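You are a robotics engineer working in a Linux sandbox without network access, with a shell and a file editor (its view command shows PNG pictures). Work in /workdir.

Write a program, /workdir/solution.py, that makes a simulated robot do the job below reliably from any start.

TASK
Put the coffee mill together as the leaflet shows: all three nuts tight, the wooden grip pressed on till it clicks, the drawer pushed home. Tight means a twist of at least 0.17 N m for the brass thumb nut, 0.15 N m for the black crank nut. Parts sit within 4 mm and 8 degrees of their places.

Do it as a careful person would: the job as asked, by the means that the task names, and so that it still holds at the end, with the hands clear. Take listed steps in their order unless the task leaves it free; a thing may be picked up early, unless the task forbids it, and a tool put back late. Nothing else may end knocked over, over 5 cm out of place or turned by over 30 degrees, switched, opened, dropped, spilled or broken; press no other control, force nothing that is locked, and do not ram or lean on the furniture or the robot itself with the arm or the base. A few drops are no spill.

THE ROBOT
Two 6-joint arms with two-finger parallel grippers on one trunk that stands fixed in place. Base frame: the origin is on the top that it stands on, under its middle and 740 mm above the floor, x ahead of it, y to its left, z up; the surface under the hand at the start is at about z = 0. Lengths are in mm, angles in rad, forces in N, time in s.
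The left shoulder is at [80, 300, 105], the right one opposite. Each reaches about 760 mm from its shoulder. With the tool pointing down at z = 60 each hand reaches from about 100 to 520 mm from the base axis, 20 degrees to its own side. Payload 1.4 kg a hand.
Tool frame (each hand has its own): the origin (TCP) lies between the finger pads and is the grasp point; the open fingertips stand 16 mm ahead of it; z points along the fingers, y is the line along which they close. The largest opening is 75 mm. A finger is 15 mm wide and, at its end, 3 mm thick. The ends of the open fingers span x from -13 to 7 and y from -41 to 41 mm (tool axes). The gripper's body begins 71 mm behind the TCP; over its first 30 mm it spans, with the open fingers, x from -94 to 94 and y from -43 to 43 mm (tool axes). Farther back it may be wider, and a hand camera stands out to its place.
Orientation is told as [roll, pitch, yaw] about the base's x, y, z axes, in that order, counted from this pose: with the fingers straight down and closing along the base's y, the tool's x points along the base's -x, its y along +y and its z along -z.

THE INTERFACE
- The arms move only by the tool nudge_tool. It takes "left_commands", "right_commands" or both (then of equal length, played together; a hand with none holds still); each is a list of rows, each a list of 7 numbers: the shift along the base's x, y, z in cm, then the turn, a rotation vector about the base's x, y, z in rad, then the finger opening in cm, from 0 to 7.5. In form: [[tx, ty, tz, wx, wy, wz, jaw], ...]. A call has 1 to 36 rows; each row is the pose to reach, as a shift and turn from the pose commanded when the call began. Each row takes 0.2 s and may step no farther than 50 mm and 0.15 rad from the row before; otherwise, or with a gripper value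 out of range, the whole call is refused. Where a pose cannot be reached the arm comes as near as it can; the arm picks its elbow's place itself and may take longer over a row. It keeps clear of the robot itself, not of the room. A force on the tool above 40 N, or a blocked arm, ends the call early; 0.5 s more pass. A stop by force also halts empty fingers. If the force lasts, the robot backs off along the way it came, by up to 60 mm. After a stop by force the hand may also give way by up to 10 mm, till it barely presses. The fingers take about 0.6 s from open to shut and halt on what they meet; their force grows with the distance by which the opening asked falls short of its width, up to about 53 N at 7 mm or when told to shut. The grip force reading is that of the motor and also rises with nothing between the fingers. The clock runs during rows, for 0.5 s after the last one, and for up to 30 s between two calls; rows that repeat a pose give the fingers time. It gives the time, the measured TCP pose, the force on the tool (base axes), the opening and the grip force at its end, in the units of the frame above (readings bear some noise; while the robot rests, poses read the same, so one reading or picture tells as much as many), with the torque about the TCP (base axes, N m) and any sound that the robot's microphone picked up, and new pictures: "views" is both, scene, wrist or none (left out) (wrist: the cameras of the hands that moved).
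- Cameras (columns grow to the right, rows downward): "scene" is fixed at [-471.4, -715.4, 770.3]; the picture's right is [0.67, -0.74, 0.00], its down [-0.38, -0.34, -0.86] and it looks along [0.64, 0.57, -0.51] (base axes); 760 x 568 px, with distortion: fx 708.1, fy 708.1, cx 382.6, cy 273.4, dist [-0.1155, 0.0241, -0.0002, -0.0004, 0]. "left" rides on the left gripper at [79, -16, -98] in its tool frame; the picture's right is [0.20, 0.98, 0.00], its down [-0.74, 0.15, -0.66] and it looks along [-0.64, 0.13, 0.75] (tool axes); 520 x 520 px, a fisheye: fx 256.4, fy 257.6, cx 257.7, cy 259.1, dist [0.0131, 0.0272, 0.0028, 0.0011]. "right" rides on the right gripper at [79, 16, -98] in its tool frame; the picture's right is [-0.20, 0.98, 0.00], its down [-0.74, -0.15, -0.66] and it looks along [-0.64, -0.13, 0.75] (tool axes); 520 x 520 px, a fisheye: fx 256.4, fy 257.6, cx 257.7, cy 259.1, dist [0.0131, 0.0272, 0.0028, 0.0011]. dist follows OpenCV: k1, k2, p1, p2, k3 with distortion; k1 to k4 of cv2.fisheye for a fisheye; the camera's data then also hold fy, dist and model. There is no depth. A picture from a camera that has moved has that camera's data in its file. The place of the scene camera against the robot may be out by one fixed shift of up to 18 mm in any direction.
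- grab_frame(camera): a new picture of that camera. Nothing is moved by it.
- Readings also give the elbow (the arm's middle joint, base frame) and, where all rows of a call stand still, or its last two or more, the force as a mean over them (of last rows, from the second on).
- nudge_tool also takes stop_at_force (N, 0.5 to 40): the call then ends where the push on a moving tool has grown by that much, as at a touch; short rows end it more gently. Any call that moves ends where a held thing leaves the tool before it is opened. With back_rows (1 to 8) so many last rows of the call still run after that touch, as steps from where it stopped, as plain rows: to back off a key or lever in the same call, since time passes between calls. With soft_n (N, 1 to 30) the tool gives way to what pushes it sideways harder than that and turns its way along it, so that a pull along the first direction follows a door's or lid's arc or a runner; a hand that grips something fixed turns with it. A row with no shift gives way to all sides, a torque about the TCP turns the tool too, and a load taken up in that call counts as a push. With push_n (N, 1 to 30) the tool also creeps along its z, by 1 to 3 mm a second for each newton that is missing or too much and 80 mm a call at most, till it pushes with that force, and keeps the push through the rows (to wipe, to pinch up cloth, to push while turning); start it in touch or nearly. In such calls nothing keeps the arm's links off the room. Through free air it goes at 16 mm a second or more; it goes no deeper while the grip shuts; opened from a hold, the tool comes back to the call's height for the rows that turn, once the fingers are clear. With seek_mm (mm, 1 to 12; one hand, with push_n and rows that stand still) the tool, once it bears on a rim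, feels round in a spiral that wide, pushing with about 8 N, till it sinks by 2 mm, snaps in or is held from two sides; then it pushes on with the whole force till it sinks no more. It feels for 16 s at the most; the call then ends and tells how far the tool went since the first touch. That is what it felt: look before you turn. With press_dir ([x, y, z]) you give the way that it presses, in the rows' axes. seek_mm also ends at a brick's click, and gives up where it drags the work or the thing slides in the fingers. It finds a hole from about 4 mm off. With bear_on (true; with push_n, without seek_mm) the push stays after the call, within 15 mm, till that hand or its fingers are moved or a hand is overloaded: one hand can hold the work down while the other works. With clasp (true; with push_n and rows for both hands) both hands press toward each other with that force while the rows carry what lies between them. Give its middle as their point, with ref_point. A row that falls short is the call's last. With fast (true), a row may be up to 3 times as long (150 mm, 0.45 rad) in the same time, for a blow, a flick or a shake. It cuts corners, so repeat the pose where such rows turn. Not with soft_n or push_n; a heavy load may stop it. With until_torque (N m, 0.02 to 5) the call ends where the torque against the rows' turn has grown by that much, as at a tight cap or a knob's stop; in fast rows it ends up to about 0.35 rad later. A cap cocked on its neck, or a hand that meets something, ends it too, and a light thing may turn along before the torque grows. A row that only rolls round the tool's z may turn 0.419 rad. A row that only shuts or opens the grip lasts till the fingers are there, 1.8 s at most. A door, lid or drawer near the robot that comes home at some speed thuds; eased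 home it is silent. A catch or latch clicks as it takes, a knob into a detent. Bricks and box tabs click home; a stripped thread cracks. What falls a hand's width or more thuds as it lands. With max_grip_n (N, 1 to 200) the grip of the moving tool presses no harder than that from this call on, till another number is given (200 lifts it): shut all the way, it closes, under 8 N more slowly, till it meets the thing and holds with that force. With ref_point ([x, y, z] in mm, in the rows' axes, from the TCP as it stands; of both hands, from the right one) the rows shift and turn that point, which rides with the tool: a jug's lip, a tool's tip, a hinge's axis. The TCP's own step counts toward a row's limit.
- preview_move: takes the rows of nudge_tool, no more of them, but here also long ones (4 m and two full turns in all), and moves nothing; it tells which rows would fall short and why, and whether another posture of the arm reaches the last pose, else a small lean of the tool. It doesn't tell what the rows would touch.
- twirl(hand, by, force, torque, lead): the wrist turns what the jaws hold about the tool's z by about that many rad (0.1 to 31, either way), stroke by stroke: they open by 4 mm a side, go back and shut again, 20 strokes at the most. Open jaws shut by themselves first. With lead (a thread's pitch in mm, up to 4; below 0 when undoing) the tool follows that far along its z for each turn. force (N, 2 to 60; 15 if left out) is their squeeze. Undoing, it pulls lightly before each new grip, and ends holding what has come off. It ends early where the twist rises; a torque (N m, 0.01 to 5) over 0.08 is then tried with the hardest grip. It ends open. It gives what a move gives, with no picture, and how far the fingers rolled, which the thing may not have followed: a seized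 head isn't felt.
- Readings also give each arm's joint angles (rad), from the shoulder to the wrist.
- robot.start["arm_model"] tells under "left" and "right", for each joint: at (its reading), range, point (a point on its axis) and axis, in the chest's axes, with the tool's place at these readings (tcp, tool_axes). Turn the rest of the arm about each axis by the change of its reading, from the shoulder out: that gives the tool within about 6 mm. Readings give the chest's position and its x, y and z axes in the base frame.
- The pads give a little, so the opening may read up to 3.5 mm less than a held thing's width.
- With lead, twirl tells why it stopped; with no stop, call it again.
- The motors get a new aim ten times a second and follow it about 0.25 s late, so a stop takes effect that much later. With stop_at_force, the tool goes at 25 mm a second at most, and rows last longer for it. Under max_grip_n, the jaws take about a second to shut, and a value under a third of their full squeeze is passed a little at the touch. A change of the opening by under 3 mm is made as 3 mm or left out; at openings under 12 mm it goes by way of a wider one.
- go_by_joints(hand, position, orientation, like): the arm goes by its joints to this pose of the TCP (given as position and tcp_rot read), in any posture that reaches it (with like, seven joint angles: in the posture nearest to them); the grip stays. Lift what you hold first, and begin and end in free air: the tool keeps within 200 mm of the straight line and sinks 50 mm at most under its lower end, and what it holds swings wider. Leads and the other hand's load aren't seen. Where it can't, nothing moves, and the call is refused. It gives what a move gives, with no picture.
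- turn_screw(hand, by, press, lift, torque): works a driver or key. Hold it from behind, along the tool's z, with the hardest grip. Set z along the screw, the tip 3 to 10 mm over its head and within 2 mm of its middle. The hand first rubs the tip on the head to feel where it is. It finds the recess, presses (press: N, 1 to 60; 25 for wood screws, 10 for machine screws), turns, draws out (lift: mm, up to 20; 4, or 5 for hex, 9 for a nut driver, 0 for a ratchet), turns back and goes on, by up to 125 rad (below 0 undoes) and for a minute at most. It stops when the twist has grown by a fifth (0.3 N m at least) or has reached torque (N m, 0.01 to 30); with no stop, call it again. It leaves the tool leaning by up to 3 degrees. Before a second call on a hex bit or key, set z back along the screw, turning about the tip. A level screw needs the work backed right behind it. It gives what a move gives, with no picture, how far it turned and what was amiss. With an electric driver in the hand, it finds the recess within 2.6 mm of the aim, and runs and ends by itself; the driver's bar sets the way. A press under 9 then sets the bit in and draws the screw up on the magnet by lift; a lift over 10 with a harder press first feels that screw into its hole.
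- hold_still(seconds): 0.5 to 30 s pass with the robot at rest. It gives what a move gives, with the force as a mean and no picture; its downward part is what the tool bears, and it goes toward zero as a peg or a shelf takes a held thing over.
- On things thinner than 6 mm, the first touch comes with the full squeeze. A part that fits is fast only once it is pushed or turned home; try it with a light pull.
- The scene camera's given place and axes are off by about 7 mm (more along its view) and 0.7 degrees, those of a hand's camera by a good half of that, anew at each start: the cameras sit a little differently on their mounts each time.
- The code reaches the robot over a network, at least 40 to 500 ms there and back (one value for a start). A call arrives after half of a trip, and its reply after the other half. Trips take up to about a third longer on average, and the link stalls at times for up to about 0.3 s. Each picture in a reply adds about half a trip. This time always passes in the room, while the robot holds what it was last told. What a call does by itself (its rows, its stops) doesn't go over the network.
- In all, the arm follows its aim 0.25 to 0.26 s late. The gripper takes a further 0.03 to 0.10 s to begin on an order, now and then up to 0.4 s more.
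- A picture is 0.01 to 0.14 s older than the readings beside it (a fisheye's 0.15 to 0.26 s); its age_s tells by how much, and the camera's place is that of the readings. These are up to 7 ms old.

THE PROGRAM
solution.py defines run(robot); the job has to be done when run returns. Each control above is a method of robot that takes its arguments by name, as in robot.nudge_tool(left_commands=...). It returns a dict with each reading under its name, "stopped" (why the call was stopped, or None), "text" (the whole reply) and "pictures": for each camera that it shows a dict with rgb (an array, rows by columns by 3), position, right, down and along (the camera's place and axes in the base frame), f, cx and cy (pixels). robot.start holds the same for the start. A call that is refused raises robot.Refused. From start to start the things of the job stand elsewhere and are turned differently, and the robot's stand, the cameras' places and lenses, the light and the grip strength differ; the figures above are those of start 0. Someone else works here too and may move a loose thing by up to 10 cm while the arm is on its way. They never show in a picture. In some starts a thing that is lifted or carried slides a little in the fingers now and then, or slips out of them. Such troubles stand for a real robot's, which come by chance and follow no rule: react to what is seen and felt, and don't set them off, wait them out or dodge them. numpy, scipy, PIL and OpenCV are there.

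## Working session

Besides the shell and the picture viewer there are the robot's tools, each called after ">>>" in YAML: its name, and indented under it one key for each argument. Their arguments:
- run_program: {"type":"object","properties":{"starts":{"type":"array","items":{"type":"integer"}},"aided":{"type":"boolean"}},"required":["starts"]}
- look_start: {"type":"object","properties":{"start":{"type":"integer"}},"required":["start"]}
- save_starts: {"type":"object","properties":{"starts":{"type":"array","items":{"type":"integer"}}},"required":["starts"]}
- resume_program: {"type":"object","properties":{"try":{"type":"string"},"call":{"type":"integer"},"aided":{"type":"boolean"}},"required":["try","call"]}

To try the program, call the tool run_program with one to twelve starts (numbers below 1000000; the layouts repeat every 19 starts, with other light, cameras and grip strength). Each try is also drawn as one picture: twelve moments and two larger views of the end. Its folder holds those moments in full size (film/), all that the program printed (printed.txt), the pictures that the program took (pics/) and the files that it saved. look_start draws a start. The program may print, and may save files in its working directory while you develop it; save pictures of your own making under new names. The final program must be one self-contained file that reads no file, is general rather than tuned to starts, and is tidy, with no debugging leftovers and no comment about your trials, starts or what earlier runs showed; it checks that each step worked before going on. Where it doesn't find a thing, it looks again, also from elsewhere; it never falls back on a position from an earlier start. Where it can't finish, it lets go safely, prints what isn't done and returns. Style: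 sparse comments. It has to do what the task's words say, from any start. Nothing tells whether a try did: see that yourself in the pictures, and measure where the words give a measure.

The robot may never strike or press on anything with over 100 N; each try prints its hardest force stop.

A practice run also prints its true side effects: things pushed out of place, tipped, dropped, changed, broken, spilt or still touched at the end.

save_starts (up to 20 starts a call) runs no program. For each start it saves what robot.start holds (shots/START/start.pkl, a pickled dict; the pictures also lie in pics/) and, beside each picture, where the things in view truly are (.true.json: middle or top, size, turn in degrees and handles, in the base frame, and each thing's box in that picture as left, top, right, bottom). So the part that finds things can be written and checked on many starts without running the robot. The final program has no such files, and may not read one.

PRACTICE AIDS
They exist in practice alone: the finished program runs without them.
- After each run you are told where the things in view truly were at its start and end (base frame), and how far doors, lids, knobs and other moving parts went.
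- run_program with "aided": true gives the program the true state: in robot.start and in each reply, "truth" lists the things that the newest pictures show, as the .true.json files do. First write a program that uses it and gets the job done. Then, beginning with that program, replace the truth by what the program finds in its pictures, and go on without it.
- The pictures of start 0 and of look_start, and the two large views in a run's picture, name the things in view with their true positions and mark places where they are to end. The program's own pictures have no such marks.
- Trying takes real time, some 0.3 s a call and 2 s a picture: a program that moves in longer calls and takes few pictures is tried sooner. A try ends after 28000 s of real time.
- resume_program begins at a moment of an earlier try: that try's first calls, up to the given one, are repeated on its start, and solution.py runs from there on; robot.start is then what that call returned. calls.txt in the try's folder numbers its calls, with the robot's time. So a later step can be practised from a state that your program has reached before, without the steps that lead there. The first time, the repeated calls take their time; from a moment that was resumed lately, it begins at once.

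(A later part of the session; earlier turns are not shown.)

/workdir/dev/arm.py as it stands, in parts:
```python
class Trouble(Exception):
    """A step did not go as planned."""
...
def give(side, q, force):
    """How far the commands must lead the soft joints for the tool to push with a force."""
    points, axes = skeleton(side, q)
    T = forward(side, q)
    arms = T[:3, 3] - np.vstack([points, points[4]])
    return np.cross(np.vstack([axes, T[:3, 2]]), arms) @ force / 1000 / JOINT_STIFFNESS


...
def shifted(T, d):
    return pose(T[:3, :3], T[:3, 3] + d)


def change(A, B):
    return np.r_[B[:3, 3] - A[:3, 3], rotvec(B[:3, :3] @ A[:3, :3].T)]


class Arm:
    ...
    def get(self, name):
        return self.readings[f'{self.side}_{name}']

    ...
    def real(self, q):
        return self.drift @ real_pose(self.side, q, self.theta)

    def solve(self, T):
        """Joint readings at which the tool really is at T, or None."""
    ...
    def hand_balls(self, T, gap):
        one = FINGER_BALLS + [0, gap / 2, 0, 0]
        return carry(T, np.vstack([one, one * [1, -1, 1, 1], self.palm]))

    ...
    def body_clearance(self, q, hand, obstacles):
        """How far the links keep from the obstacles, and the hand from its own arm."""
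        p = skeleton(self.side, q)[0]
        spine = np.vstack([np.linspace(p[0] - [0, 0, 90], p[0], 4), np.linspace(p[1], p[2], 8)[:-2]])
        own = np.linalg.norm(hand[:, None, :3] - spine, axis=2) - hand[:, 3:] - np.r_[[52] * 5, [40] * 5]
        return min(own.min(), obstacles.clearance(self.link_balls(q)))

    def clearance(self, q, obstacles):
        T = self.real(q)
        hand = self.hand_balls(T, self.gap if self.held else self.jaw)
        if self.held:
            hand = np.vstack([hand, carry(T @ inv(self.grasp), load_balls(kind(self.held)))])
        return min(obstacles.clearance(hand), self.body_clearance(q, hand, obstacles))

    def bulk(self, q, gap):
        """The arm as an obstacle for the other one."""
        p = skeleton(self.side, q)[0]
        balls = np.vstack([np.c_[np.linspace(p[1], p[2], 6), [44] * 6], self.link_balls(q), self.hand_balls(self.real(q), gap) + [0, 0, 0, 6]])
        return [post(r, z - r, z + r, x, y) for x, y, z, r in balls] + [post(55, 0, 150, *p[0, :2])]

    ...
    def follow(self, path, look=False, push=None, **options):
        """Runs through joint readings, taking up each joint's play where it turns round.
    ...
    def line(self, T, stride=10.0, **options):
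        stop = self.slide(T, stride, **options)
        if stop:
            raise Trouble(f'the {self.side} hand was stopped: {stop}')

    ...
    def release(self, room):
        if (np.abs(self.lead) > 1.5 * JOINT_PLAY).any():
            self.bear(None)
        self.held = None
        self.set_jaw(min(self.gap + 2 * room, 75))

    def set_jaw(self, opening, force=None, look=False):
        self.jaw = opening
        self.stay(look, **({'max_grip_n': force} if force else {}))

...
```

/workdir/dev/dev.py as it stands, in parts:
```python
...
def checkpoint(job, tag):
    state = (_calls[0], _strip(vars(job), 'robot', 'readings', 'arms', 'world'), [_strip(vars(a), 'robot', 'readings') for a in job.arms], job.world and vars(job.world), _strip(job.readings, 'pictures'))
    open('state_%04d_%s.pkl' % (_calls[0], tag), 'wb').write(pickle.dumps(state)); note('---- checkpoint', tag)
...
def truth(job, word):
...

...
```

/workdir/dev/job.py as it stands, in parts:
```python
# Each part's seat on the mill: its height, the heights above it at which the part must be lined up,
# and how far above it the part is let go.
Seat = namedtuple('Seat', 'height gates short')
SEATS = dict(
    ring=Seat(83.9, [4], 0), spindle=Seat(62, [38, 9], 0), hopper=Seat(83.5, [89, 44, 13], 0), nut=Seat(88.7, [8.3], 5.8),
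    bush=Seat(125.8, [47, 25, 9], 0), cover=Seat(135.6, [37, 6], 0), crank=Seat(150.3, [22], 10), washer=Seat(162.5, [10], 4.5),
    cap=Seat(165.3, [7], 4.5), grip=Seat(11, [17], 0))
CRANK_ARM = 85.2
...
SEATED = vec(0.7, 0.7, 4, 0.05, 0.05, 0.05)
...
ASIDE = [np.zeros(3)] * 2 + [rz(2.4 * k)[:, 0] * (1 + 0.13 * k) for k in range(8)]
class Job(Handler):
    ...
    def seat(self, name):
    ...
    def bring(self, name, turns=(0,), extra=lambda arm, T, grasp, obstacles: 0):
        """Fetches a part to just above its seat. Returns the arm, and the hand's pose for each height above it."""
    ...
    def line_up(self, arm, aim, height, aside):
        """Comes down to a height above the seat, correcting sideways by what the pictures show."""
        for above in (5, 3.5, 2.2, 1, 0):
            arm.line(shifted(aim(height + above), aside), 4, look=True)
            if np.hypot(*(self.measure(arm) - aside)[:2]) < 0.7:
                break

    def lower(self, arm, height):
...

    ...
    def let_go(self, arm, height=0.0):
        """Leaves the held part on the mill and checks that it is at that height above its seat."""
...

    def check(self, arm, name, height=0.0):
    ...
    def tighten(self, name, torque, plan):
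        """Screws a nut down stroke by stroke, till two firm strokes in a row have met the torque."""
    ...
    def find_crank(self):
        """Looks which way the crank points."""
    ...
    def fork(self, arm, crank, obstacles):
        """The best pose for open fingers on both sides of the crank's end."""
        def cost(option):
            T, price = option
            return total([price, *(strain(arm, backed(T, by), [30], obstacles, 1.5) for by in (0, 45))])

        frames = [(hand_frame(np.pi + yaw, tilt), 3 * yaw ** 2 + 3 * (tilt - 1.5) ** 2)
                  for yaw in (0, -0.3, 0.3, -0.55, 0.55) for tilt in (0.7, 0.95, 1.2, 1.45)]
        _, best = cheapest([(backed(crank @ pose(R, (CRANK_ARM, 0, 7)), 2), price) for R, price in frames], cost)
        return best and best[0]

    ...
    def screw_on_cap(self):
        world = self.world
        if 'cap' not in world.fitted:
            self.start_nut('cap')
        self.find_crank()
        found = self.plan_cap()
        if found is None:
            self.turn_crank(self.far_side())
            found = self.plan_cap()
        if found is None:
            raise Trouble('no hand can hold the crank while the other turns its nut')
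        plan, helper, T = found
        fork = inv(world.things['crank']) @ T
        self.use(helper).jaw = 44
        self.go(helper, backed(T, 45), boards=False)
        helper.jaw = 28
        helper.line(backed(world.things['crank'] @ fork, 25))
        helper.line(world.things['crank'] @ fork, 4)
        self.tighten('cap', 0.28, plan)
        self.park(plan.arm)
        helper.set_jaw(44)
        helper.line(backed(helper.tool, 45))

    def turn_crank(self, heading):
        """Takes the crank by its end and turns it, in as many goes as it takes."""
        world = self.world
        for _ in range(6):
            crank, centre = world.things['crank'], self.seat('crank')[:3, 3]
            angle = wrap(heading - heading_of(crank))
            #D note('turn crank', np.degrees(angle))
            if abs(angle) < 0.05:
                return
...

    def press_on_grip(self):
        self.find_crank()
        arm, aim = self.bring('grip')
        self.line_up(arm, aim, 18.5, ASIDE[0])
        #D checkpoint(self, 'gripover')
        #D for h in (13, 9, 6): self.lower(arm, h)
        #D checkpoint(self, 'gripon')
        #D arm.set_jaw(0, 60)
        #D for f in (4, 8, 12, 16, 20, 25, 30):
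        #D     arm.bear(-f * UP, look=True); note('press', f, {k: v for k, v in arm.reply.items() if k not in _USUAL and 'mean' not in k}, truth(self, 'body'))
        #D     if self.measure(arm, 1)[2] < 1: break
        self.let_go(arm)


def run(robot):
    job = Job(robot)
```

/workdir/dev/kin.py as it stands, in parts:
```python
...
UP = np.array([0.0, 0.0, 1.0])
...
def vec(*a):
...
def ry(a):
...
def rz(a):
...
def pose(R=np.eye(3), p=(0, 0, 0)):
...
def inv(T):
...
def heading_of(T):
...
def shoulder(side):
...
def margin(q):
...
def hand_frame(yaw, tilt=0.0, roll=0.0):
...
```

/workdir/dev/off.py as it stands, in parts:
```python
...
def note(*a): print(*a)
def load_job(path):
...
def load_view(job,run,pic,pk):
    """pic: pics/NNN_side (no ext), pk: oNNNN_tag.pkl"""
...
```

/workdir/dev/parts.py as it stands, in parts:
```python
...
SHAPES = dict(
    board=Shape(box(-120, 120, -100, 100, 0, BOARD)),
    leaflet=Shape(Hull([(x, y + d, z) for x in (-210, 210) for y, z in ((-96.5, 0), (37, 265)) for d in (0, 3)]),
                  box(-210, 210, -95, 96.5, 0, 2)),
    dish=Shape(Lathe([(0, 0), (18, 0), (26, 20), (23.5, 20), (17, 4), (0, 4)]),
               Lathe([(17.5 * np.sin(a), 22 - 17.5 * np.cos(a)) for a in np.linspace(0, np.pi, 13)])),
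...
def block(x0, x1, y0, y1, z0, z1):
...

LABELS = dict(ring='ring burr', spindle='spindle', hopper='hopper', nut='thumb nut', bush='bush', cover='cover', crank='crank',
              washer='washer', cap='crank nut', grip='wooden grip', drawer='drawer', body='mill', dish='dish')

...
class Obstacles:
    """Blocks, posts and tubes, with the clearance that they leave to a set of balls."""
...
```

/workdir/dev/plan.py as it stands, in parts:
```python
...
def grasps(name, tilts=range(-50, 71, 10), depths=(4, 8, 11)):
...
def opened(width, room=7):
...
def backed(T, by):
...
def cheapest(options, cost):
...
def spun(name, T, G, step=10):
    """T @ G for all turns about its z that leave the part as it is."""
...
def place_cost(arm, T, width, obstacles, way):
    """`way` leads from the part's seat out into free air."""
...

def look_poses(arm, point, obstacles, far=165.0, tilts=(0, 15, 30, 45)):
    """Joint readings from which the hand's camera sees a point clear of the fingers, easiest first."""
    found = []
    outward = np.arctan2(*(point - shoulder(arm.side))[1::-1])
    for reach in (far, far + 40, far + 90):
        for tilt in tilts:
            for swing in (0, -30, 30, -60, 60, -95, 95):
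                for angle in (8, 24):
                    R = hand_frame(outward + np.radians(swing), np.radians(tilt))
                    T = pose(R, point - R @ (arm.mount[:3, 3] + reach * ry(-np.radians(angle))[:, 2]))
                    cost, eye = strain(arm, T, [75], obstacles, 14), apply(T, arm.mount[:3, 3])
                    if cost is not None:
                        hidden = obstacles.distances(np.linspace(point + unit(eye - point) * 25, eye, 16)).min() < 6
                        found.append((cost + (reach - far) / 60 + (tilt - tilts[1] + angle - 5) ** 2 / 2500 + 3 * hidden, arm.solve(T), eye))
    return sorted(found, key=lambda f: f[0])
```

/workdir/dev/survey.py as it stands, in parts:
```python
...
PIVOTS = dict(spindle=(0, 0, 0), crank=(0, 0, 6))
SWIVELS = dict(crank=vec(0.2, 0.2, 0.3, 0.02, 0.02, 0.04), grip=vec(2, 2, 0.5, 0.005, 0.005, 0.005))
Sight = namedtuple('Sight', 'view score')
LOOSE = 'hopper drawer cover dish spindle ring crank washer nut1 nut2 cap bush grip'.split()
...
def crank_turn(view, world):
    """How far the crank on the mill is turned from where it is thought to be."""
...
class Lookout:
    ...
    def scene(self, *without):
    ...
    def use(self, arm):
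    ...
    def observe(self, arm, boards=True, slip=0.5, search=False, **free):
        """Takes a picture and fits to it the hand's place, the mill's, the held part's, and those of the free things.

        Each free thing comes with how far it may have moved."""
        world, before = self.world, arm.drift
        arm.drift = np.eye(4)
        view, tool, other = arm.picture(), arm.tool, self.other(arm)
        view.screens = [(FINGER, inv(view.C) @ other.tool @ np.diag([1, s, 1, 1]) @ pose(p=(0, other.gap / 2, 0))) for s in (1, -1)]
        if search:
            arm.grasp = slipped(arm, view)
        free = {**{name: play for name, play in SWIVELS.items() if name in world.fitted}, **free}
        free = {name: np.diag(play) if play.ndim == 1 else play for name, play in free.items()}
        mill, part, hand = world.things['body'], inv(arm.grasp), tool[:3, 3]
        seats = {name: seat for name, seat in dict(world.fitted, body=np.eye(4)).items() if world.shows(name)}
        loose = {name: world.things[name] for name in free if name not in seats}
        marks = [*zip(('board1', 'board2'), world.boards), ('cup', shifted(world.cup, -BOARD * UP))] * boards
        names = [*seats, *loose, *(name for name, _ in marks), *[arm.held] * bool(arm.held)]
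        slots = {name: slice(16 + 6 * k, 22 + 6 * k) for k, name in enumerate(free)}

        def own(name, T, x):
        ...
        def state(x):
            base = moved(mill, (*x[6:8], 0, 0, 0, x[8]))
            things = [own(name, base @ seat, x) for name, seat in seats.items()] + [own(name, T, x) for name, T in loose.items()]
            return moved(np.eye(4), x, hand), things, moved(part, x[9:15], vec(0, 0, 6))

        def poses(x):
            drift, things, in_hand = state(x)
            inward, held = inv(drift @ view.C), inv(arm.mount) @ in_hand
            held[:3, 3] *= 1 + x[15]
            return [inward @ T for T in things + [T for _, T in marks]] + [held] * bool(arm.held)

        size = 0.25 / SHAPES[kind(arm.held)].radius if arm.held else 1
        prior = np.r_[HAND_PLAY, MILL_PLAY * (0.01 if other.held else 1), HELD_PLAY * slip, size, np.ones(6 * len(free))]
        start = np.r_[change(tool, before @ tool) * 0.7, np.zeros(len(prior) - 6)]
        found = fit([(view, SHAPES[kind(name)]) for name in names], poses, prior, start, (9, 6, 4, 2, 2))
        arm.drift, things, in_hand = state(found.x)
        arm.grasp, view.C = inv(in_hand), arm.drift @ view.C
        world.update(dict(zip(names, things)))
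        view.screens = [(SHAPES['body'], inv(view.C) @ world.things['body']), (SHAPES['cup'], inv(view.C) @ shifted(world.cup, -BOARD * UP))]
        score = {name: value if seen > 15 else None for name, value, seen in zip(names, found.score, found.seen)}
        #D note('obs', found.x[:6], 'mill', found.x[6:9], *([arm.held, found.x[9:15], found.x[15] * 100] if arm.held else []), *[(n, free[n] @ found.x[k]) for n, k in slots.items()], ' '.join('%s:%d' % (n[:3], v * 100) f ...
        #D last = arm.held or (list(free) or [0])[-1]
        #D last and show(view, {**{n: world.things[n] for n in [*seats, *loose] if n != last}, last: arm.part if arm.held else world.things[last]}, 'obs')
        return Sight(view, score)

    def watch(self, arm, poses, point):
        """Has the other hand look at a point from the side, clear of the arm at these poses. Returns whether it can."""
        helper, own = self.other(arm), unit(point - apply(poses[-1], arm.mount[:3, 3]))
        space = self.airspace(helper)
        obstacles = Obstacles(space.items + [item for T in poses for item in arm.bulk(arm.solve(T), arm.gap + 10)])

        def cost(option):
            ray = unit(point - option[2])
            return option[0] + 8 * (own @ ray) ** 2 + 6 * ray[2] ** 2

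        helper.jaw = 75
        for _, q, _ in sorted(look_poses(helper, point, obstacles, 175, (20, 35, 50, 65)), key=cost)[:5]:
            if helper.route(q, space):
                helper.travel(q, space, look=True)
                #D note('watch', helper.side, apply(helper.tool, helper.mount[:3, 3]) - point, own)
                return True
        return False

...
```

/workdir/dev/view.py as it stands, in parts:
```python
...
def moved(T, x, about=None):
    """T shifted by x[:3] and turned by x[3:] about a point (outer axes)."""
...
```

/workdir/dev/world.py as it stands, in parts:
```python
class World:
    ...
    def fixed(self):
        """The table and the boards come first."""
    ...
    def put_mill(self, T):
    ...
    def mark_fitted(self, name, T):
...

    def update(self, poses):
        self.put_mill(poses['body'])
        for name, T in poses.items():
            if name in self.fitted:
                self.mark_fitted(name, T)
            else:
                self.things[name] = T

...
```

```bash
cd /workdir; cat > dev/lg <<'E'
#!/bin/bash
# lg RUN [width] [from] [to]: log without obs lines (OBS=1 keeps them)
cat /workdir/runs/$1*/log.txt | sed 's/np.float64//g; s/  */ /g; s/\.00//g; s/stopped in row \([0-9]*\) (\(left\|right\) hand)/stop\1/' | awk -v a=${3:-0} -v b=${4:-99999} '/^\[[0-9]+\]/{n=substr($1,2)+0} n>=a&&n<=b' | { [ -n "$OBS" ] && cat || grep -v -E "\] obs |slipped"; } | grep -v "turn [1-9].*None" | cut -c1-${2:-200}
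E
OBS=1 dev/lg 028 230 474 492; echo; dev/lg 028 210 493
```

```text
[474] gripped cap 26.20 28 [ 0.56 -0.54 -0.5 ][-0.1 -0.1 -0.1]
[474] obs [-3.23 -1.87 -0.79][-0.1 0.2 0.1] mill [ 0.91 -1.02 0. ] (crank [0. 0. 0.][0. 0. 0.]) (cap [ 0.02 -1.15 0.24][ 1.4 -0.9 -0. ]) hop:22 bod:54 cap:55 boa:91 boa:31 cup:41
[474] in hand [ 1.66 0.3 -2.71][-0.6 1.4 0.8] 0.02
[477] slipped [0.49 0.57 0.58] 0.58 False
[477] obs [ 0.32 -0.21 -0.67][0.3 0.3 0.1] mill [-0.72 0.48 -0.01] cap [-0.16 0.01 0.02][-0. -0.5 0. ] 0.62 (crank [ 0.16 -0.32 -0.22][0.7 0.7 0.9]) spi:10 hop:50 nut:28 nut:31 cov:55 cra:56 was:35 bod:60 cap:60
[478] obs [-0.14 -0.42 -2.03][-0.1 0.7 0. ] mill [ 0.31 0.95 -0. ] cap [ 0.09 -0.01 0.03][-0. 0.1 -0. ] 0.45 (crank [-0.01 -0.14 -0.02][-0.2 0.2 0. ]) spi:27 hop:48 nut:22 nut:34 cov:50 cra:52 was:37 bod:56 cap:49
[478] at [-2.54 -3.36 10.07] 1.31 [2.20 2.80 2.70] [([265 72 187] [174 200] 40 2)]
[479] obs [ 0.01 -0.08 -1.58][ 0.1 0.5 -0. ] mill [-0.03 0.17 0. ] cap [-0.06 -0.01 -0.01][ 0. 0. -0.] 0.30 (crank [ 0.01 -0.09 -0.01][-0.1 0.1 0. ]) spi:20 hop:50 nut:25 nut:33 cov:53 cra:55 was:40 bod:58 cap:53
[479] at [-0.65 -0.07 11.55] 0.38 [2.20 2.20 1] [([267 75 188] [176 201] 40 2)]
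[480] obs [-0.02 -0.38 -0.75][ 0.5 0.3 -0. ] mill [0.05 0.85 0. ] cap [-0.09 -0.01 0.09][ 0. 0.1 -0. ] 0.50 (crank [0.49 0.58 0.46][-0.7 -0.1 -0.2]) hop:48 nut:12 nut:36 cov:43 cra:52 was:27 bod:54 cap:58
[480] at [0.17 1.33 8.6 ] 1.16 [2.80 2.60 6.10] [([267 78 185] [173 197] 39 1)]
[480] HELD UP
[481] slipped [0.47 0.59 0.61] 0.61 False
[481] obs [ 0.2 0.56 -0.47][0.1 0.5 0. ] mill [-0.45 -1.25 -0. ] cap [-0.02 0.01 0.04][-0. -0. 0.] 0.43 (crank [-0.41 -0.37 -0.37][0.6 0.2 0.1]) spi:17 hop:52 nut:29 nut:33 cov:53 cra:59 was:29 bod:61 cap:61
[482] obs [-0.46 0.45 0.27][0.4 0.1 0. ] mill [ 1.02 -1.02 -0. ] cap [ 0.06 -0.02 0.01][-0. 0.2 -0. ] 0.32 (crank [-0.07 -0.14 -0.06][ 0.1 -0.1 0. ]) spi:22 hop:50 nut:24 nut:31 cov:52 cra:54 was:34 bod:57 cap:56
[482] at [-1. 0.14 12.09] 0.46 [-2.90 -3.20 -2.40] [([265 74 187] [175 200] 40 2)]
[483] obs [-0.44 -0.21 -1.13][0. 0.4 0. ] mill [ 0.98 0.47 -0. ] cap [-0. -0.01 0. ][-0. -0. -0.] 0.36 (crank [-0.16 -0.09 0.06][-0.2 -0.2 -0.1]) spi:21 hop:49 nut:21 nut:28 cov:51 cra:52 was:38 bod:61 cap:55
[483] at [-0.04 -0.77 10.72] 0.51 [-3.90 -2.90 -3.20] [([267 74 187] [175 200] 40 1)]
[484] obs [-0.01 -0.05 0. ][-0. 0.4 -0. ] mill [0.02 0.12 0. ] cap [-0. 0.01 0.02][ 0. -0. -0.] 0.42 (crank [-0.06 -0.08 0.11][ 0.1 -0.1 -0.1]) spi:18 hop:48 nut:21 nut:29 cov:50 cra:50 was:37 bod:59 cap:54
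[484] at [-0.84 -0.91 9.97] 0.51 [2.80 3.30 2.20] [([267 74 185] [173 197] 40 1)]
[485] obs [ 0.22 -0.33 -1.29][ 0.2 0.1 -0. ] mill [-0.49 0.73 0. ] cap [-0.01 0.01 0.02][ 0. 0. -0.] 0.40 (crank [0.43 0.17 0.27][-0. -0. 0.1]) hop:48 nut:19 nut:27 cov:44 cra:54 was:33 bod:55 cap:52
[485] at [-0.52 -0.22 8.56] 0.13 [0.10 -0.40 -0.30] [([267 75 185] [173 197] 40 1)]
[486] obs [ 0.27 -0.44 -0.04][ 0.7 0.3 -0. ] mill [-0.61 0.99 0. ] cap [-0.15 -0.04 0.02][ 0. -0.2 -0.1] 0.42 (crank [0.39 0.59 0.21][-0.8 0.4 -0.1]) spi:12 hop:48 nut:14 nut:37 cov:47 cra:51 was:31 bod:52 cap:54
[486] at [0.37 1.49 8.72] 1.76 [1 1.30 7.40] [([268 77 185] [173 197] 40 0)]
[486] HELD UP
[487] slipped [0.48 0.55 0.60] 0.60 False
[487] obs [ 0.39 0.46 -1.11][ 0.2 0.5 -0. ] mill [-0.88 -1.03 0. ] cap [0.01 0.03 0.09][-0. 0.3 0. ] 0.53 (crank [-0.46 -0.44 -0.59][ 0.8 -0.2 0. ]) spi:23 hop:50 nut:28 nut:32 cov:53 cra:55 was:27 bod:59 cap:59
[488] obs [-0.66 0.34 -1.1 ][0.2 0.5 0. ] mill [ 1.48 -0.76 -0. ] cap [ 0. -0.01 0.01][ 0. -0. -0.] 0.39 (crank [-0.22 -0.22 -0.01][ 0.1 -0.1 0. ]) spi:33 hop:50 nut:26 nut:30 cov:55 cra:53 was:29 bod:57 cap:56
[488] at [ 0.05 1.14 13.82] 0.41 [-0.20 0.70 -0.80] [([267 76 190] [178 203] 40 1)]
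[489] obs [-0.31 0.1 -0.85][0.1 0.5 0. ] mill [ 0.7 -0.23 -0. ] cap [ 0.06 -0.01 0.01][ 0. 0.1 -0. ] 0.13 (crank [-0.07 -0.07 0.08][-0.1 -0.1 -0.1]) spi:27 hop:50 nut:22 nut:27 cov:50 cra:53 was:26 bod:63 cap:56
[489] at [ 0.98 -1.42 12.72] 0.24 [-1.50 -0.20 0.90] [([268 73 189] [177 202] 40 1)]
[490] obs [ 0.21 -0.19 -0.15][ 0.1 0.3 -0. ] mill [-0.48 0.42 0. ] cap [-0. 0. 0.01][-0. 0.1 0. ] 0.18 (crank [-0.04 -0.07 0.06][-0. -0.1 0. ]) spi:24 hop:49 nut:22 nut:30 cov:47 cra:51 was:31 bod:58 cap:54
[490] at [ 0.89 -1.77 9.57] 0.66 [0.20 -0.40 2.40] [([268 73 186] [173 198] 40 2)]
[491] obs [-0. -0.44 -1.65][0.6 0.3 0. ] mill [ 0.01 0.98 -0. ] cap [-0.1 -0.01 -0.01][ 0. -0.5 -0. ] 0.65 (crank [0.22 0.59 0.25][-1.2 0.3 -0.6]) hop:47 nut:11 nut:38 cov:48 cra:49 was:30 bod:47 cap:58
[491] at [ 0.93 -2.07 6.42] 0.56 [2.10 1 1.50] [([268 74 183] [171 195] 39 1)]
[492] obs [ 0.45 -0.29 -1.19][ 0.6 0.6 -0. ] mill [-1.01 0.65 0. ] cap [-0.02 -0.01 0.01][-0. -0.2 -0. ] 0.74 (crank [0.3 0.68 0.66][-0.7 0.3 -0.3]) hop:48 nut:13 nut:40 cov:51 cra:48 was:14 bod:49 cap:58
[492] at [ 1.28 -1.11 7.17] 0.53 [-2.70 -3 -5.10] [([268 75 184] [171 196] 39 2)]

[493] at [ 1.1 -0.63 6.61] 0.35 [2.40 0.90 5.90] [([268 75 183] [170 195] 39 2)]
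[493] HELD UP
[495] at [ 0. -0.4 10.97] 0.37 [3.10 2.20 -0.10] [([267 75 188] [175 200] 39 2)]
[496] at [-0.18 -0.78 11.22] 0.36 [4.40 3.10 0.10] [([266 75 188] [175 200] 39 2)]
[497] at [-0.24 0.01 12.04] 0.79 [-3.50 -4.70 -5.80] [([266 75 189] [176 201] 39 2)]
[498] at [-0.01 -0.35 8.56] 0.41 [0.80 -1 -0.60] [([267 75 185] [172 198] 39 2)]
[499] at [ 0.03 -0.42 7.63] 0.40 [1.40 0.40 0.80] [([267 75 184] [171 196] 40 2)]
[500] at [0.14 0.45 5.77] 0.52 [0.50 0.60 4.70] [([267 75 183] [170 196] 40 2)]
[500] HELD UP
[502] at [ 0.22 -0.12 14.02] 0.13 [2.60 1.10 -0.60] [([267 75 191] [178 203] 40 2)]
[503] at [ 0.34 -0.57 11.06] 0.27 [4.70 3.60 0.50] [([267 75 187] [175 200] 39 2)]
[504] at [ 0.24 -0.59 10.56] 0.03 [2 3.50 1.60] [([267 75 187] [174 199] 39 2)]
[505] at [-0.05 0.48 5.69] 0.52 [3.50 0.60 4.20] [([267 75 183] [170 195] 40 2)]
[506] first stroke 1.60 None [-1.39 0.99 5.78] [0.90 -5.20 -5.80]
[509] check cap 0.61 [-0.25 -1.01 0.96] 0.91 [([266 72 183] [170 195] -51 1)]
[511] crank turn (-0.46 -0) [(1.44 5.82) (1.59 5.70) (1.61 5.69)] (-0.05 0.35)
[517] tighten cap left 2.09 25 6.73
[520] turn 0 False None 2.07 [0.95 1.85 6.22] [-2.50 3.20 0.20] 0.05 26.50
[611] turn 19 False stop3: the torque grew by the amount 0.21 [-0.6 2.28 0.36] [-1.40 2.20 -0.10] -0.21 26.90
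[613] true [([269 75 177] [164 189] -45 2) ([242 42 166] [150 181] -130 2)]
[631] turn 23 False stop7: the torque grew by the amount 0.57 [ 0.91 0.01 -0.15] [-1.30 2.50 0.20] -0.10 26.50
[633] true [([268 71 177] [165 189] -14 1) ([262 30 164] [149 179] -98 1)]
[636] turn 24 True stop33: the torque grew by the amount 0.83 [ 2.24 -1.53 0.14] [-0.20 -0.40 -2.10] 0.04 26.20
[638] true [([268 71 177] [165 189] -60 1) ([259 30 164] [149 179] -103 1)]
[641] turn 25 True stop6: the torque grew by the amount 0.10 [ 1.65 -0.14 -0.19] [-0.70 1.70 0.40] 0.04 26.20
[643] check cap 0.48 [-0.23 -0.89 -0.44] 1.70 [([268 71 177] [165 189] -65 1)]
[647] ---- checkpoint capdone
[649] crank turn (-1.34 -0.01) [(0.36 0.53) (0.84 0.61) (0.88 0.62)] (0.26 0.97)
[651] locate grip [(0.76 3.20 78) (0.69 2.90 77) (0.37 1 51) (0.31 0.70 54)]
[651] plan grip right 4.66 20.41 78.85 [-5.93 0. 29.73]
[655] gripped grip 26.90 28.80 [1.38 2.17 0.47][ 0.4 -0.7 -0.3]
[655] in hand [-0.09 -0.7 0.54][ 1. 0.5 -0.9] 0.13
[658] at [-1.38 0.55 26.07] 20.54 [0.30 1 1.90] [([231 -7 178] [154 202] 33 22)]
[659] at [ 2.68 -0.88 24.8 ] 20.95 [-1.50 0.10 3.60] [([232 -7 174] [150 198] 33 22)]
[660] at [ 2.97 -1.91 23.4 ] 21.91 [0.90 1.90 2] [([230 -7 171] [147 196] 32 23)]
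[661] at [ 0.03 0.05 19.3 ] 22.71 [1.70 0.60 1.40] [([227 -4 166] [141 191] 29 24)]
[661] ---- checkpoint gripover
[662] at [-2.19 2.3 10.28] 23.79 [0.30 -0.70 2.50] [([227 -4 159] [135 184] 29 24)]
[663] at [-1.85 2.63 8.58] 23.94 [1.50 -0.10 1.80] [([227 -4 157] [132 182] 29 24)]
[664] at [-2.42 4.12 2.33] 23.42 [1 -0.10 2.60] [([227 -4 154] [130 179] 29 24)]
[664] ---- checkpoint gripon
[666] press 4 {"right joints allow a turn about the tool's z of": [1.92, -2.269]} [([269 72 49] [0 97] -93 0 {})]
[666] at [ -7.12 -1.92 -16.89] 19.98 [0.40 0.20 1.40] [([224 -10 135] [111 159] 29 20)]
[669] check grip 0.22 [ 1.32 0.77 -2.21] 20.93 []
[669] ---- checkpoint gripdone
```

View /workdir/runs/028_start3/film.png

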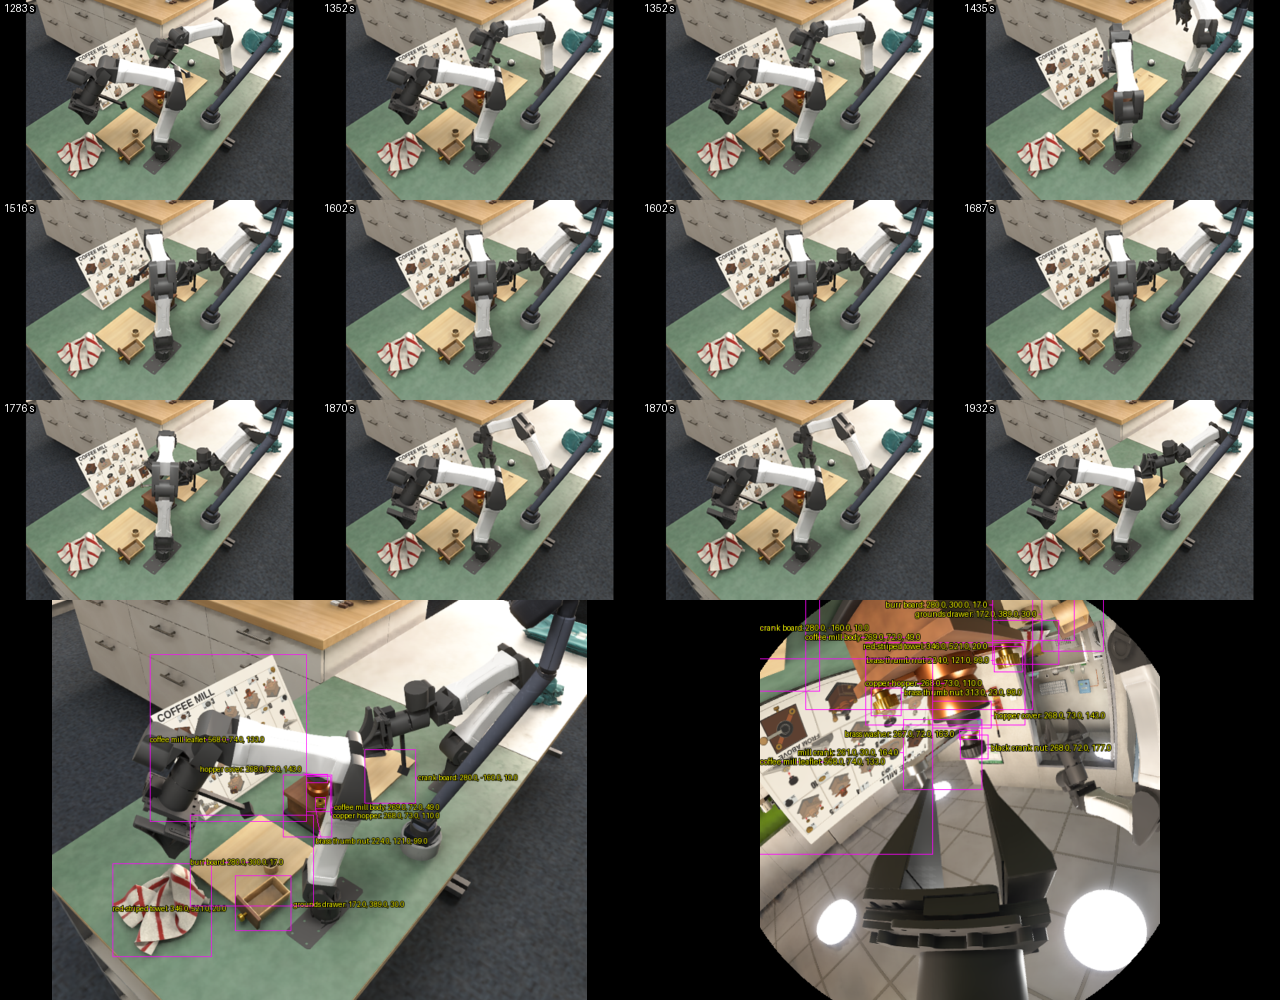

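```bash
cd /workdir/runs/028_start3; ls o05[01]*.png o064*.png | tr '\n' ' '; ls pics/*.png | tr '\n' ' ' | sed 's/pics\///g'; OBS=1 ../../dev/lg 028 200 506 517
```

```text
o0500_obs_cap.png o0501_obs_cap.png o0502_obs_cap.png o0503_obs_cap.png o0504_obs_cap.png o0505_obs_cap.png o0509_obs_cap.png o0511_obs_crank.png o0513_obs_crank.png o0516_obs_cap.png o0517_obs_cap.png o0643_obs_cap.png o0649_obs_crank.png 530_right.png 531_right.png 532_right.png 537_right.png 540_right.png 541_right.png 543_right.png 544_right.png 545_right.png 546_right.png 547_right.png 548_right.png 549_right.png 550_right.png 551_right.png 552_right.png 553_right.png 554_right.png 555_right.png 556_right.png 557_right.png 558_right.png 559_right.png 560_right.png 561_right.png 562_right.png 563_right.png 564_right.png 565_right.png 566_right.png 567_right.png 568_right.png 569_right.png 573_right.png 575_left.png 578_right.png 581_left.png 582_left.png 681_left.png 702_left.png 707_left.png 712_left.png 718_left.png 720_right.png 721_right.png 725_right.png 727_right.png 728_right.png 729_right.png 730_right.png 731_right.png 732_right.png 733_right.png 734_right.png 736_right.png 739_right.png [506] first stroke 1.60 None [-1.39 0.99 5.78] [0.90 -5.20 -5.80]
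[509] obs [-0.54 0.74 -0.51][ 0.6 0.1 -0.1] mill [ 1.22 -1.66 0.01] (crank [-0.05 0.15 -0.25][ 0.4 0.7 -3.4]) (cap [-0.42 -0.92 0.96][-0.4 -0.8 0. ]) hop:49 nut:9 nut:47 cov:44 cra:13 cap:61 bod:78
[509] check cap 0.61 [-0.25 -1.01 0.96] 0.91 [([266 72 183] [170 195] -51 1)]
[511] obs [-0.43 1.13 -0.04][ 0.2 0.1 -0.4] mill [-0.51 1.1 -0.01] (crank [-0.04 -0.04 0.01][ 1.3 0.1 -4.1]) hop:51 nut:58 cov:49 cra:15 cap:54 bod:63 boa:69 boa:92
[511] crank turn (-0.46 -0) [(1.44 5.82) (1.59 5.70) (1.61 5.69)] (-0.05 0.35)
[513] obs [ 0.13 -0.13 -0.62][-0. 0.8 -0. ] mill [-0.29 0.3 0. ] (crank [ 0. 0.01 -0.09][ 2. -0.4 -0.5]) hop:48 nut:38 nut:33 cov:40 cra:33 cap:21 bod:67
[516] obs [-0.09 -0.67 -0.57][ 0.5 -0.3 0. ] mill [ 0.19 1.51 -0. ] (crank [ 0.55 -0.34 0.86][ 1.1 0.4 -5.4]) (cap [0.56 2.14 1.26][-0.9 2.8 -0. ]) hop:49 nut:51 nut:21 cov:50 cra:28 cap:63 bod:47
[517] obs [-0.66 0.23 -1. ][ 0.6 0.1 -0. ] mill [ 1.49 -0.51 0. ] (crank [ 0.25 -0.15 0.41][ 1. -0.1 3. ]) (cap [ 0.17 0.53 -0.18][-0.5 0.7 0. ]) hop:50 nut:42 nut:25 cov:50 cra:35 cap:57 bod:54
[517] tighten cap left 2.09 25 6.73
```

```bash
cd /workdir/runs/028_start3; python - <<'E'
import cv2, numpy as np
ims=[cv2.imread('pics/%s.png'%n)[::-1,::-1][130:] for n in ('575_left','578_right','582_left','681_left','718_left','720_right')]
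cv2.imwrite('/tmp/a.png',np.vstack([np.hstack(ims[:3]),np.hstack(ims[3:])]))
E
```

```text
(no output)
```

View /tmp/a.png

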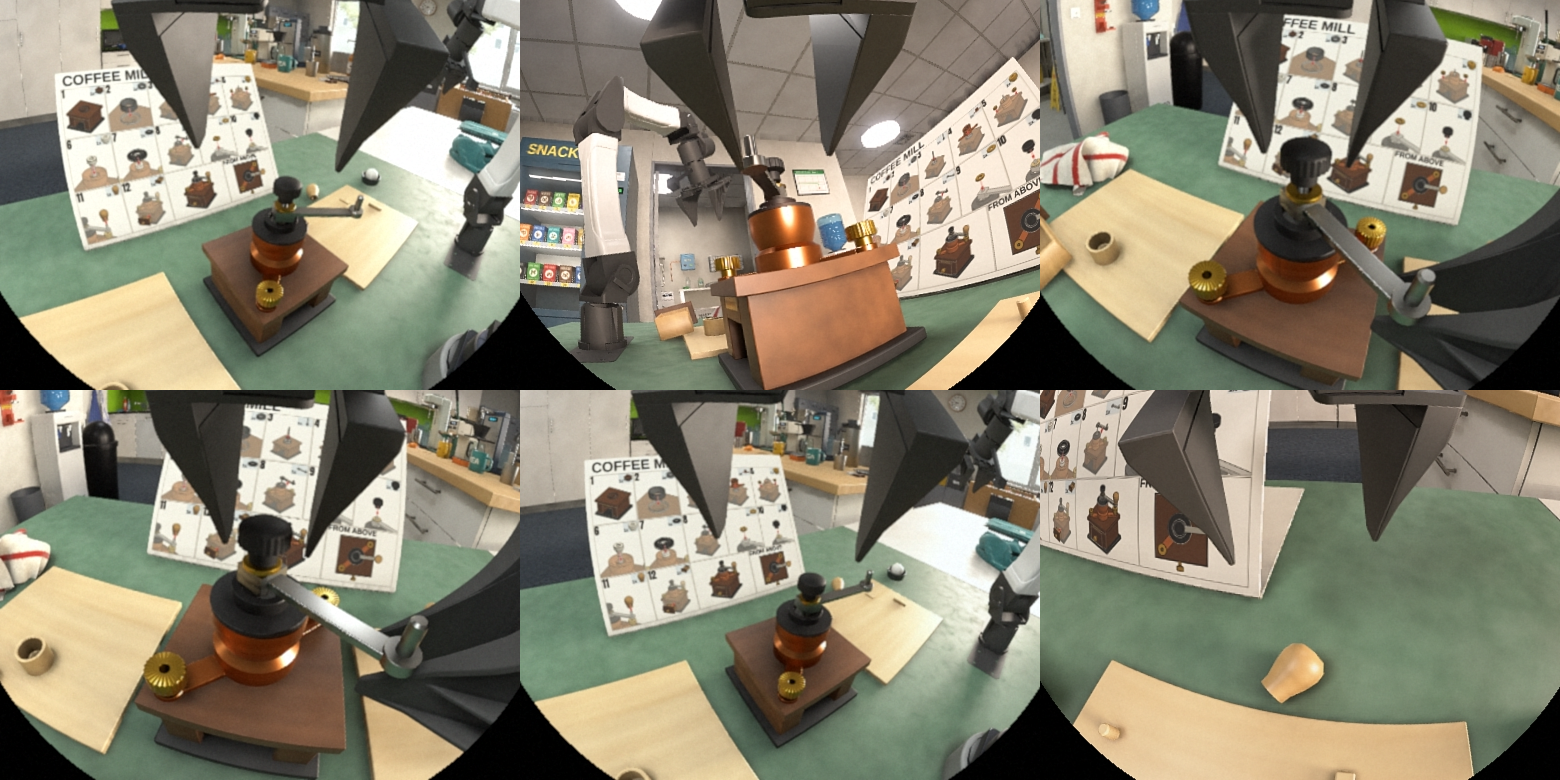

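```bash
cd /workdir/dev; cat > t18.py <<'E'
from off import *
job=load_job('../runs/025_start3/state_0467_washerdone.pkl'); w=job.world
arm,helper=job.arms
g=grasps('cap',[40],[4])[0]; seat=job.seat('cap')
arm.held='cap'; arm.grasp=g.pose; job.readings['right_finger_gap']=26
poses=[shifted(seat@pose(rz(1.0))@g.pose,h*UP) for h in (21,30,0)]
point=seat[:3,3]+7*UP
obstacles = Obstacles(w.fixed()+w.bulk() + [block(-400, 1000, -900, 900, -60, 28)] + [item for T in poses for item in arm.bulk(arm.solve(T), arm.gap + 10)])
t=time.time(); L=look_poses(helper,point,obstacles,175,(20,35,50,65)); print(len(L),time.time()-t)
outward = np.arctan2(*(point - shoulder(helper.side))[1::-1])
for reach in (175,215,265):
  for tilt in (20,35,50,65):
    row=[]
    for swing in (0,-30,30,-60,60):
      for angle in (8,24):
        R = hand_frame(outward + np.radians(swing), np.radians(tilt))
        T = pose(R, point - R @ (helper.mount[:3, 3] + reach * ry(-np.radians(angle))[:, 2]))
        q=helper.solve(T); hand=helper.hand_balls(T,75)
        row.append('m%.1f'%margin(q) if margin(q)<.05 else 'c%d/%d'%(obstacles.clearance(hand),helper.body_clearance(q,hand,obstacles)))
    print(reach,tilt,*row)
E
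OMP_NUM_THREADS=1 python t18.py
```

```text
Traceback (most recent call last):
  File "/workdir/dev/t18.py", line 8, in <module>
    obstacles = Obstacles(w.fixed()+w.bulk() + [block(-400, 1000, -900, 900, -60, 28)] + [item for T in poses for item in arm.bulk(arm.solve(T), arm.gap + 10)])
                                                                                                                          ~~~~~~~~^^^^^^^^^^^^^^^^^^^^^^^^^^^^
  File "/workdir/dev/arm.py", line 148, in bulk
    p = skeleton(self.side, q)[0]
        ~~~~~~~~^^^^^^^^^^^^^^
  File "/workdir/dev/arm.py", line 31, in skeleton
    A, foot = rz(q[0]), shoulder(side)
                 ~^^^
TypeError: 'NoneType' object is not subscriptable
```

```bash
cd /workdir/dev; sed -i 's/rz(1.0)/rz(2.62)/' t18.py; OMP_NUM_THREADS=1 python t18.py
```

```text
9 0.29891037940979004
175 20 m-0.0 c-47/-12 m-0.1 c-44/-12 m-0.1 c-48/-13 m-0.2 m-0.1 m-0.2 m-0.1
175 35 c-47/19 c-39/13 c-37/20 c-31/23 c-47/13 c-49/10 m-0.1 m0.0 m-0.1 m0.0
175 50 c-27/40 c-27/34 c-30/40 c-22/40 c-36/40 c-27/33 m-0.1 m0.0 m-0.1 m0.0
175 65 c-17/40 c-3/40 c-12/40 c7/40 c-24/40 c-23/40 m-0.2 m-0.1 m-0.3 m-0.1
215 20 m-0.3 m0.0 m-0.4 m-0.1 m-0.3 m-0.0 m-9.0 m-0.3 m-0.5 m-0.2
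215 35 c-25/40 c-22/40 m0.0 c-21/40 c-36/39 c-25/40 m-0.3 m-0.2 m-0.3 m-0.2
215 50 c-14/40 c6/40 c-9/40 c15/40 c-18/40 c-11/40 m-0.3 m-0.2 m-0.3 m-0.2
215 65 c4/40 c30/24 c15/40 c40/40 c-10/40 c5/40 m-0.5 m-0.3 m-0.6 m-0.4
265 20 m-9.0 m-0.2 m-9.0 m-0.3 m-9.0 m-0.3 m-9.0 m-0.6 m-9.0 m-0.5
265 35 m-0.0 c17/40 m-0.2 m-0.0 m-0.2 m-0.0 m-9.0 m-0.4 m-9.0 m-0.4
265 50 c16/40 c40/40 m-0.0 c40/40 m-0.0 m0.0 m-0.7 m-0.4 m-0.7 m-0.5
265 65 c40/40 c40/4 m-0.2 m-0.0 m-0.2 m-0.1 m-0.8 m-0.5 m-0.8 m-0.6
```

```bash
cd /workdir/dev; python - <<'E'
s=open('job.py').read()
a=s.index("# Each part's seat"); b=s.index("PITCH = ")
seats=s[a:b]; s=s[b:]
seats=seats.replace("cap=Seat(165.3, [7], 4.5)","cap=Seat(165.2, [7.8], 5.2)")
p=open('parts.py').read()
p=p.replace("LABELS = dict(", seats+"\nLABELS = dict(",1).replace("\n\n\n# Each part's seat","\n\n# Each part's seat")
open('parts.py','w').write(p)

s=s.replace('''        frames = [(hand_frame(np.pi + yaw, tilt), 3 * yaw ** 2 + 3 * (tilt - 1.5) ** 2)''','''        frames = [(hand_frame(np.pi + yaw, tilt), 3 * yaw ** 2 + 3 * (tilt - 1.2) ** 2)''')
s=s.replace("(CRANK_ARM, 0, 7)), 2), price)","(CRANK_ARM, 0, 11)), 2), price)")
a=s.index("        fork = inv(world.things['crank']) @ T"); b=s.index("        self.tighten('cap'")
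s=s[:a]+'''        fork = inv(world.things['crank']) @ T
        self.use(helper).jaw = 56
        self.go(helper, backed(T, 45), boards=False)
        helper.line(backed(world.things['crank'] @ fork, 25), look=True)
        self.observe(helper, False)
        helper.line(world.things['crank'] @ fork, 4)
        helper.set_jaw(0, 10)
        #D note('fork', helper.gap)
        if helper.gap < 4:
            raise Trouble("the fingers missed the crank's end")
        helper.set_jaw(helper.gap + 4)
'''+s[b:]
a=s.index("    def press_on_grip"); b=s.index("def run(robot)")
s=s[:a]+'''    def press_on_grip(self):
        world = self.world
        self.find_crank()
        arm, aim = self.bring('grip')
        self.line_up(arm, aim, 18.5, ASIDE[0])
        #D checkpoint(self, 'gripover')
        #D for h in (13, 10, 7, 5, 3):
        #D     off = self.lower(arm, h)
        #D     if off[2] > h + 1.5: break
        self.let_go(arm, off[2])
        #D checkpoint(self, 'gripon')
        seat, obstacles = self.seat('grip'), Obstacles(self.scene('grip'))

        def cost(option):
            arm, grasp, T = option
            place = place_cost(arm, T, opened(grasp.width), obstacles, 45 * UP)
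            return place and place + 0.1 * np.sum(give(arm.side, arm.solve(T), -100 * UP) ** 2 * 100)

        price, (arm, grasp, T) = cheapest([(arm, g, T) for arm in self.arms for g in grasps('grip', range(5, 45, 5), [4])
                                           for T in spun('grip', seat, g.pose)], cost)
        #D note('press plan', price, arm.side, grasp.tilt, give(arm.side, arm.solve(T), -20 * UP))
        hold = inv(seat) @ T
        self.use(arm).jaw = opened(grasp.width)
        self.go(arm, shifted(T, 45 * UP), boards=False, grip=SEATED)
        arm.line(world.things['grip'] @ pose(rz(heading_of(inv(world.things['grip']) @ seat))) @ hold, 5)
        arm.set_jaw(0, 60)
        #D start = arm.q
        #D for f in (4, 8, 12, 16, 20, 25, 30):
        #D     arm.follow([start] * 3, push=-f * UP, look=True); note('press', f, change(arm.real(start), arm.tool), arm.get('contact_force'), {k: v for k, v in arm.reply.items() if k not in _USUAL and 'mean' not in k and 'allow' not in k}, [t[:4] for t in truth(self, 'body') + truth(self, 'grip') + truth(self, 'mill crank')])
        arm.release(7)
        self.check(arm, 'grip')


'''+s[b:]
open('job.py','w').write(s)

s=open('world.py').read()
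a=s.index("    def turn_crank"); b=s.index("    def update")
s=s[:a]+'''    def turn_crank(self, angle, keep=0.0):
        """Notes a turn of the crank, and keeps only a share of its lean and shift off the spindle."""
        seat = self.fitted['crank']
        level = pose(rz(heading_of(seat)) @ ry(0.02), UP * SEATS['crank'].height)
        step = pose(rz(angle)) @ moved(level, keep * change(level, seat)) @ inv(seat)
        for name in {'crank', 'grip'} & set(self.fitted):
            self.mark_fitted(name, self.things['body'] @ step @ self.fitted[name])

'''+s[b:]
open('world.py','w').write(s)

s=open('survey.py').read()
s=s.replace('''SWIVELS = dict(crank=vec(0.2, 0.2, 0.3, 0.02, 0.02, 0.04), grip=vec(2, 2, 0.5, 0.005, 0.005, 0.005))
''','''CRANK_PLAY = vec(0.5, 0.5, 0.3, 0.025, 0.025, 0.04)
''')
s=s.replace('''        free = {**{name: play for name, play in SWIVELS.items() if name in world.fitted}, **free}
''','''        if 'crank' in world.fitted:
            world.turn_crank(0, 0.5)
            free = {'crank': CRANK_PLAY, **free}
''')
s=s.replace('''            things = [own(name, base @ seat, x) for name, seat in seats.items()] + [own(name, T, x) for name, T in loose.items()]
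            return moved(np.eye(4), x, hand), things, moved''','''            things = {name: own(name, T, x) for name, T in [*((name, base @ seat) for name, seat in seats.items()), *loose.items()]}
            if 'grip' in seats:
                things['grip'] = own('grip', things['crank'] @ inv(seats['crank']) @ seats['grip'], x)
            return moved(np.eye(4), x, hand), things, moved''')
s=s.replace("for T in things + [T for _, T in marks]]","for T in [*things.values(), *(T for _, T in marks)]]")
s=s.replace("world.update(dict(zip(names, things)))","world.update(things)")
s=s.replace("look_poses(helper, point, obstacles, 175, (20, 35, 50, 65))","look_poses(helper, point, obstacles, 175, (20, 35, 50, 65), (10, 25, 39))")
open('survey.py','w').write(s)

s=open('plan.py').read()
s=s.replace("tilts=(0, 15, 30, 45)):","tilts=(0, 15, 30, 45), angles=(8, 24)):").replace("for angle in (8, 24):","for angle in angles:")
s=s.replace("(tilt - tilts[1] + angle - 5) ** 2 / 2500","(tilt + angle - tilts[1] - angles[0]) ** 2 / 2500")
open('plan.py','w').write(s)
E
cat > t19.py <<'E'
from off import *
R='../runs/028_start3'
job=load_job(R+'/state_0647_capdone.pkl'); w=job.world
for pic,pk in (('575_left','o0511_obs.pkl'),('718_left','o0649_obs.pkl')):
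    v=load_view(job,R,pic,pk); w.put_mill(v.things['body']); w.turn_crank(0)
    v.screens=[(SHAPES['body'], inv(v.C) @ w.things['body'])]
    t=time.time(); a=crank_turn(v,w); print(np.degrees(heading_of(w.things['crank'])+a),time.time()-t)
E
sed -i 's/^for _m in MODULES: exec(compile(open(f.{D}\/{_m}.py.).read()/for _m in MODULES: exec(compile(open(f"{D}\/{_m}.py").read().replace("#D note(","note(" if os.environ.get("NOTE") else "#D note(")/' off.py; NOTE=1 OMP_NUM_THREADS=1 python t19.py; sed -i 's/(20,35,50,65)); print/(20,35,50,65),(10,25,39)); print/' t18.py;  OMP_NUM_THREADS=1 python t18.py | head -1; cat t14.py t15.py
```

```text
crank turn (np.float64(-0.21082857676090705), np.float64(-0.06443182221403043)) [(np.float64(3.6470542599662488), np.float64(6.106960751308071)), (np.float64(3.6990521954005477), np.float64(6.112357097443581)), (np.float64(3.8208274041217627), np.float64(6.117951029557566))] (np.float64(-0.0393434779244778), np.float64(0.05587531762906637))
237.36383804053972 0.6136672496795654
crank turn (np.float64(-0.7723141152415984), np.float64(0.053805234512799324)) [(np.float64(2.3495511762142565), np.float64(0.22894566982828282)), (np.float64(2.3794385275239995), np.float64(0.23318693189811746)), (np.float64(2.48339472942423), np.float64(0.23698331419415775))] (np.float64(-0.18319134678397417), np.float64(1.6869565281978873))
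-99.59824798703848 0.6056921482086182
22 0.551354169845581
from t2 import *
def mill_world(L,upto):
    arms,views,tr,B,objs=calibrated(L); w=World(B); w.things['leaflet']=find_leaflet(views,w).pose; w.things['body']=objs[0][1]
    job=Job.__new__(Job); job.world=w; job.arms=arms
    for n in upto: w.mark_fitted(n,job.seats(n))
    return job,objs
if __name__=='__main__':
  print(len(FINGER_BALLS))
  for L in map(int,sys.argv[1:]):
    job,_=mill_world(L,'ring spindle hopper nut1 nut2 bush cover crank washer'.split()); w=job.world; body=w.things['body']
    print(L,body[:2,3].astype(int),int(np.degrees(heading_of(body)))); t0=time.time()
    seat=job.seats('cap'); c=seat[:3,3]
    for B in job.arms:
        A=job.other(B); out=[]
        for h in range(-180,180,30):
            w.mark_fitted('crank',pose(rz(np.radians(h)),c-15*UP)); crank=w.things['crank']; o=Obstacles(job.scene()); c2=[]
            for hd in (0,-18,18,-35,35):
                for tilt in (40,55,70,85):
                    R=hand_frame(np.radians(180+hd),np.radians(tilt)); T=crank@pose(R,vec(85.2,0,6)-R@vec(0,0,4))
                    k=total(strain(B,U,[28],o,1.5) for U in (T,backed(T,45)))
                    if k is not None: c2.append((k+(hd/35)**2+((tilt-85)/30)**2,hd,tilt,T))
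            if not c2: continue
            k,hd,tilt,T=min(c2,key=lambda a:a[0]); o2=Obstacles(job.scene()+B.bulk(B.solve(T),28)); best=(0,0)
            for g in grasps('cap',(15,25,35),[8]):
                ok=[strain(A,U,[28,42],o2,2) is not None for U in spun('cap',seat,g.pose)]
                run=max(len(x) for x in ''.join('01'[a] for a in ok*2).split('0'))
                best=max(best,(run*10,-int(np.degrees(np.arccos(-g.pose[2,2]))+.5)))
            out.append('%d:(%d,%d)%d/%d'%(h,hd,tilt,best[0],-best[1]))
        print('   block',B.side,*out)
from off import *
job=load_job('../runs/025_start3/state_0467_washerdone.pkl'); w=job.world
t0=time.time(); f=job.plan_cap(); print(f[0].arm.side,f[0].cost,f[0].grasp.tilt,f[1].side,time.time()-t0)
t0=time.time(); print(job.spots('cap',w.things['cap'][:3,3]),time.time()-t0)
for n in ('nut1','nut2'):
    t0=time.time(); p=plan_strokes(job.arms,'nut',job.seat(n),Obstacles(job.scene(n,'crank','cover','bush','washer'))); print(p.arm.side,p.cost,p.grasp.tilt,time.time()-t0)
t0=time.time(); p=job.plan_shift('grip',w.things['grip'],0,job.spots('grip',w.things['grip'][:3,3])[0]); print(p,time.time()-t0)
```

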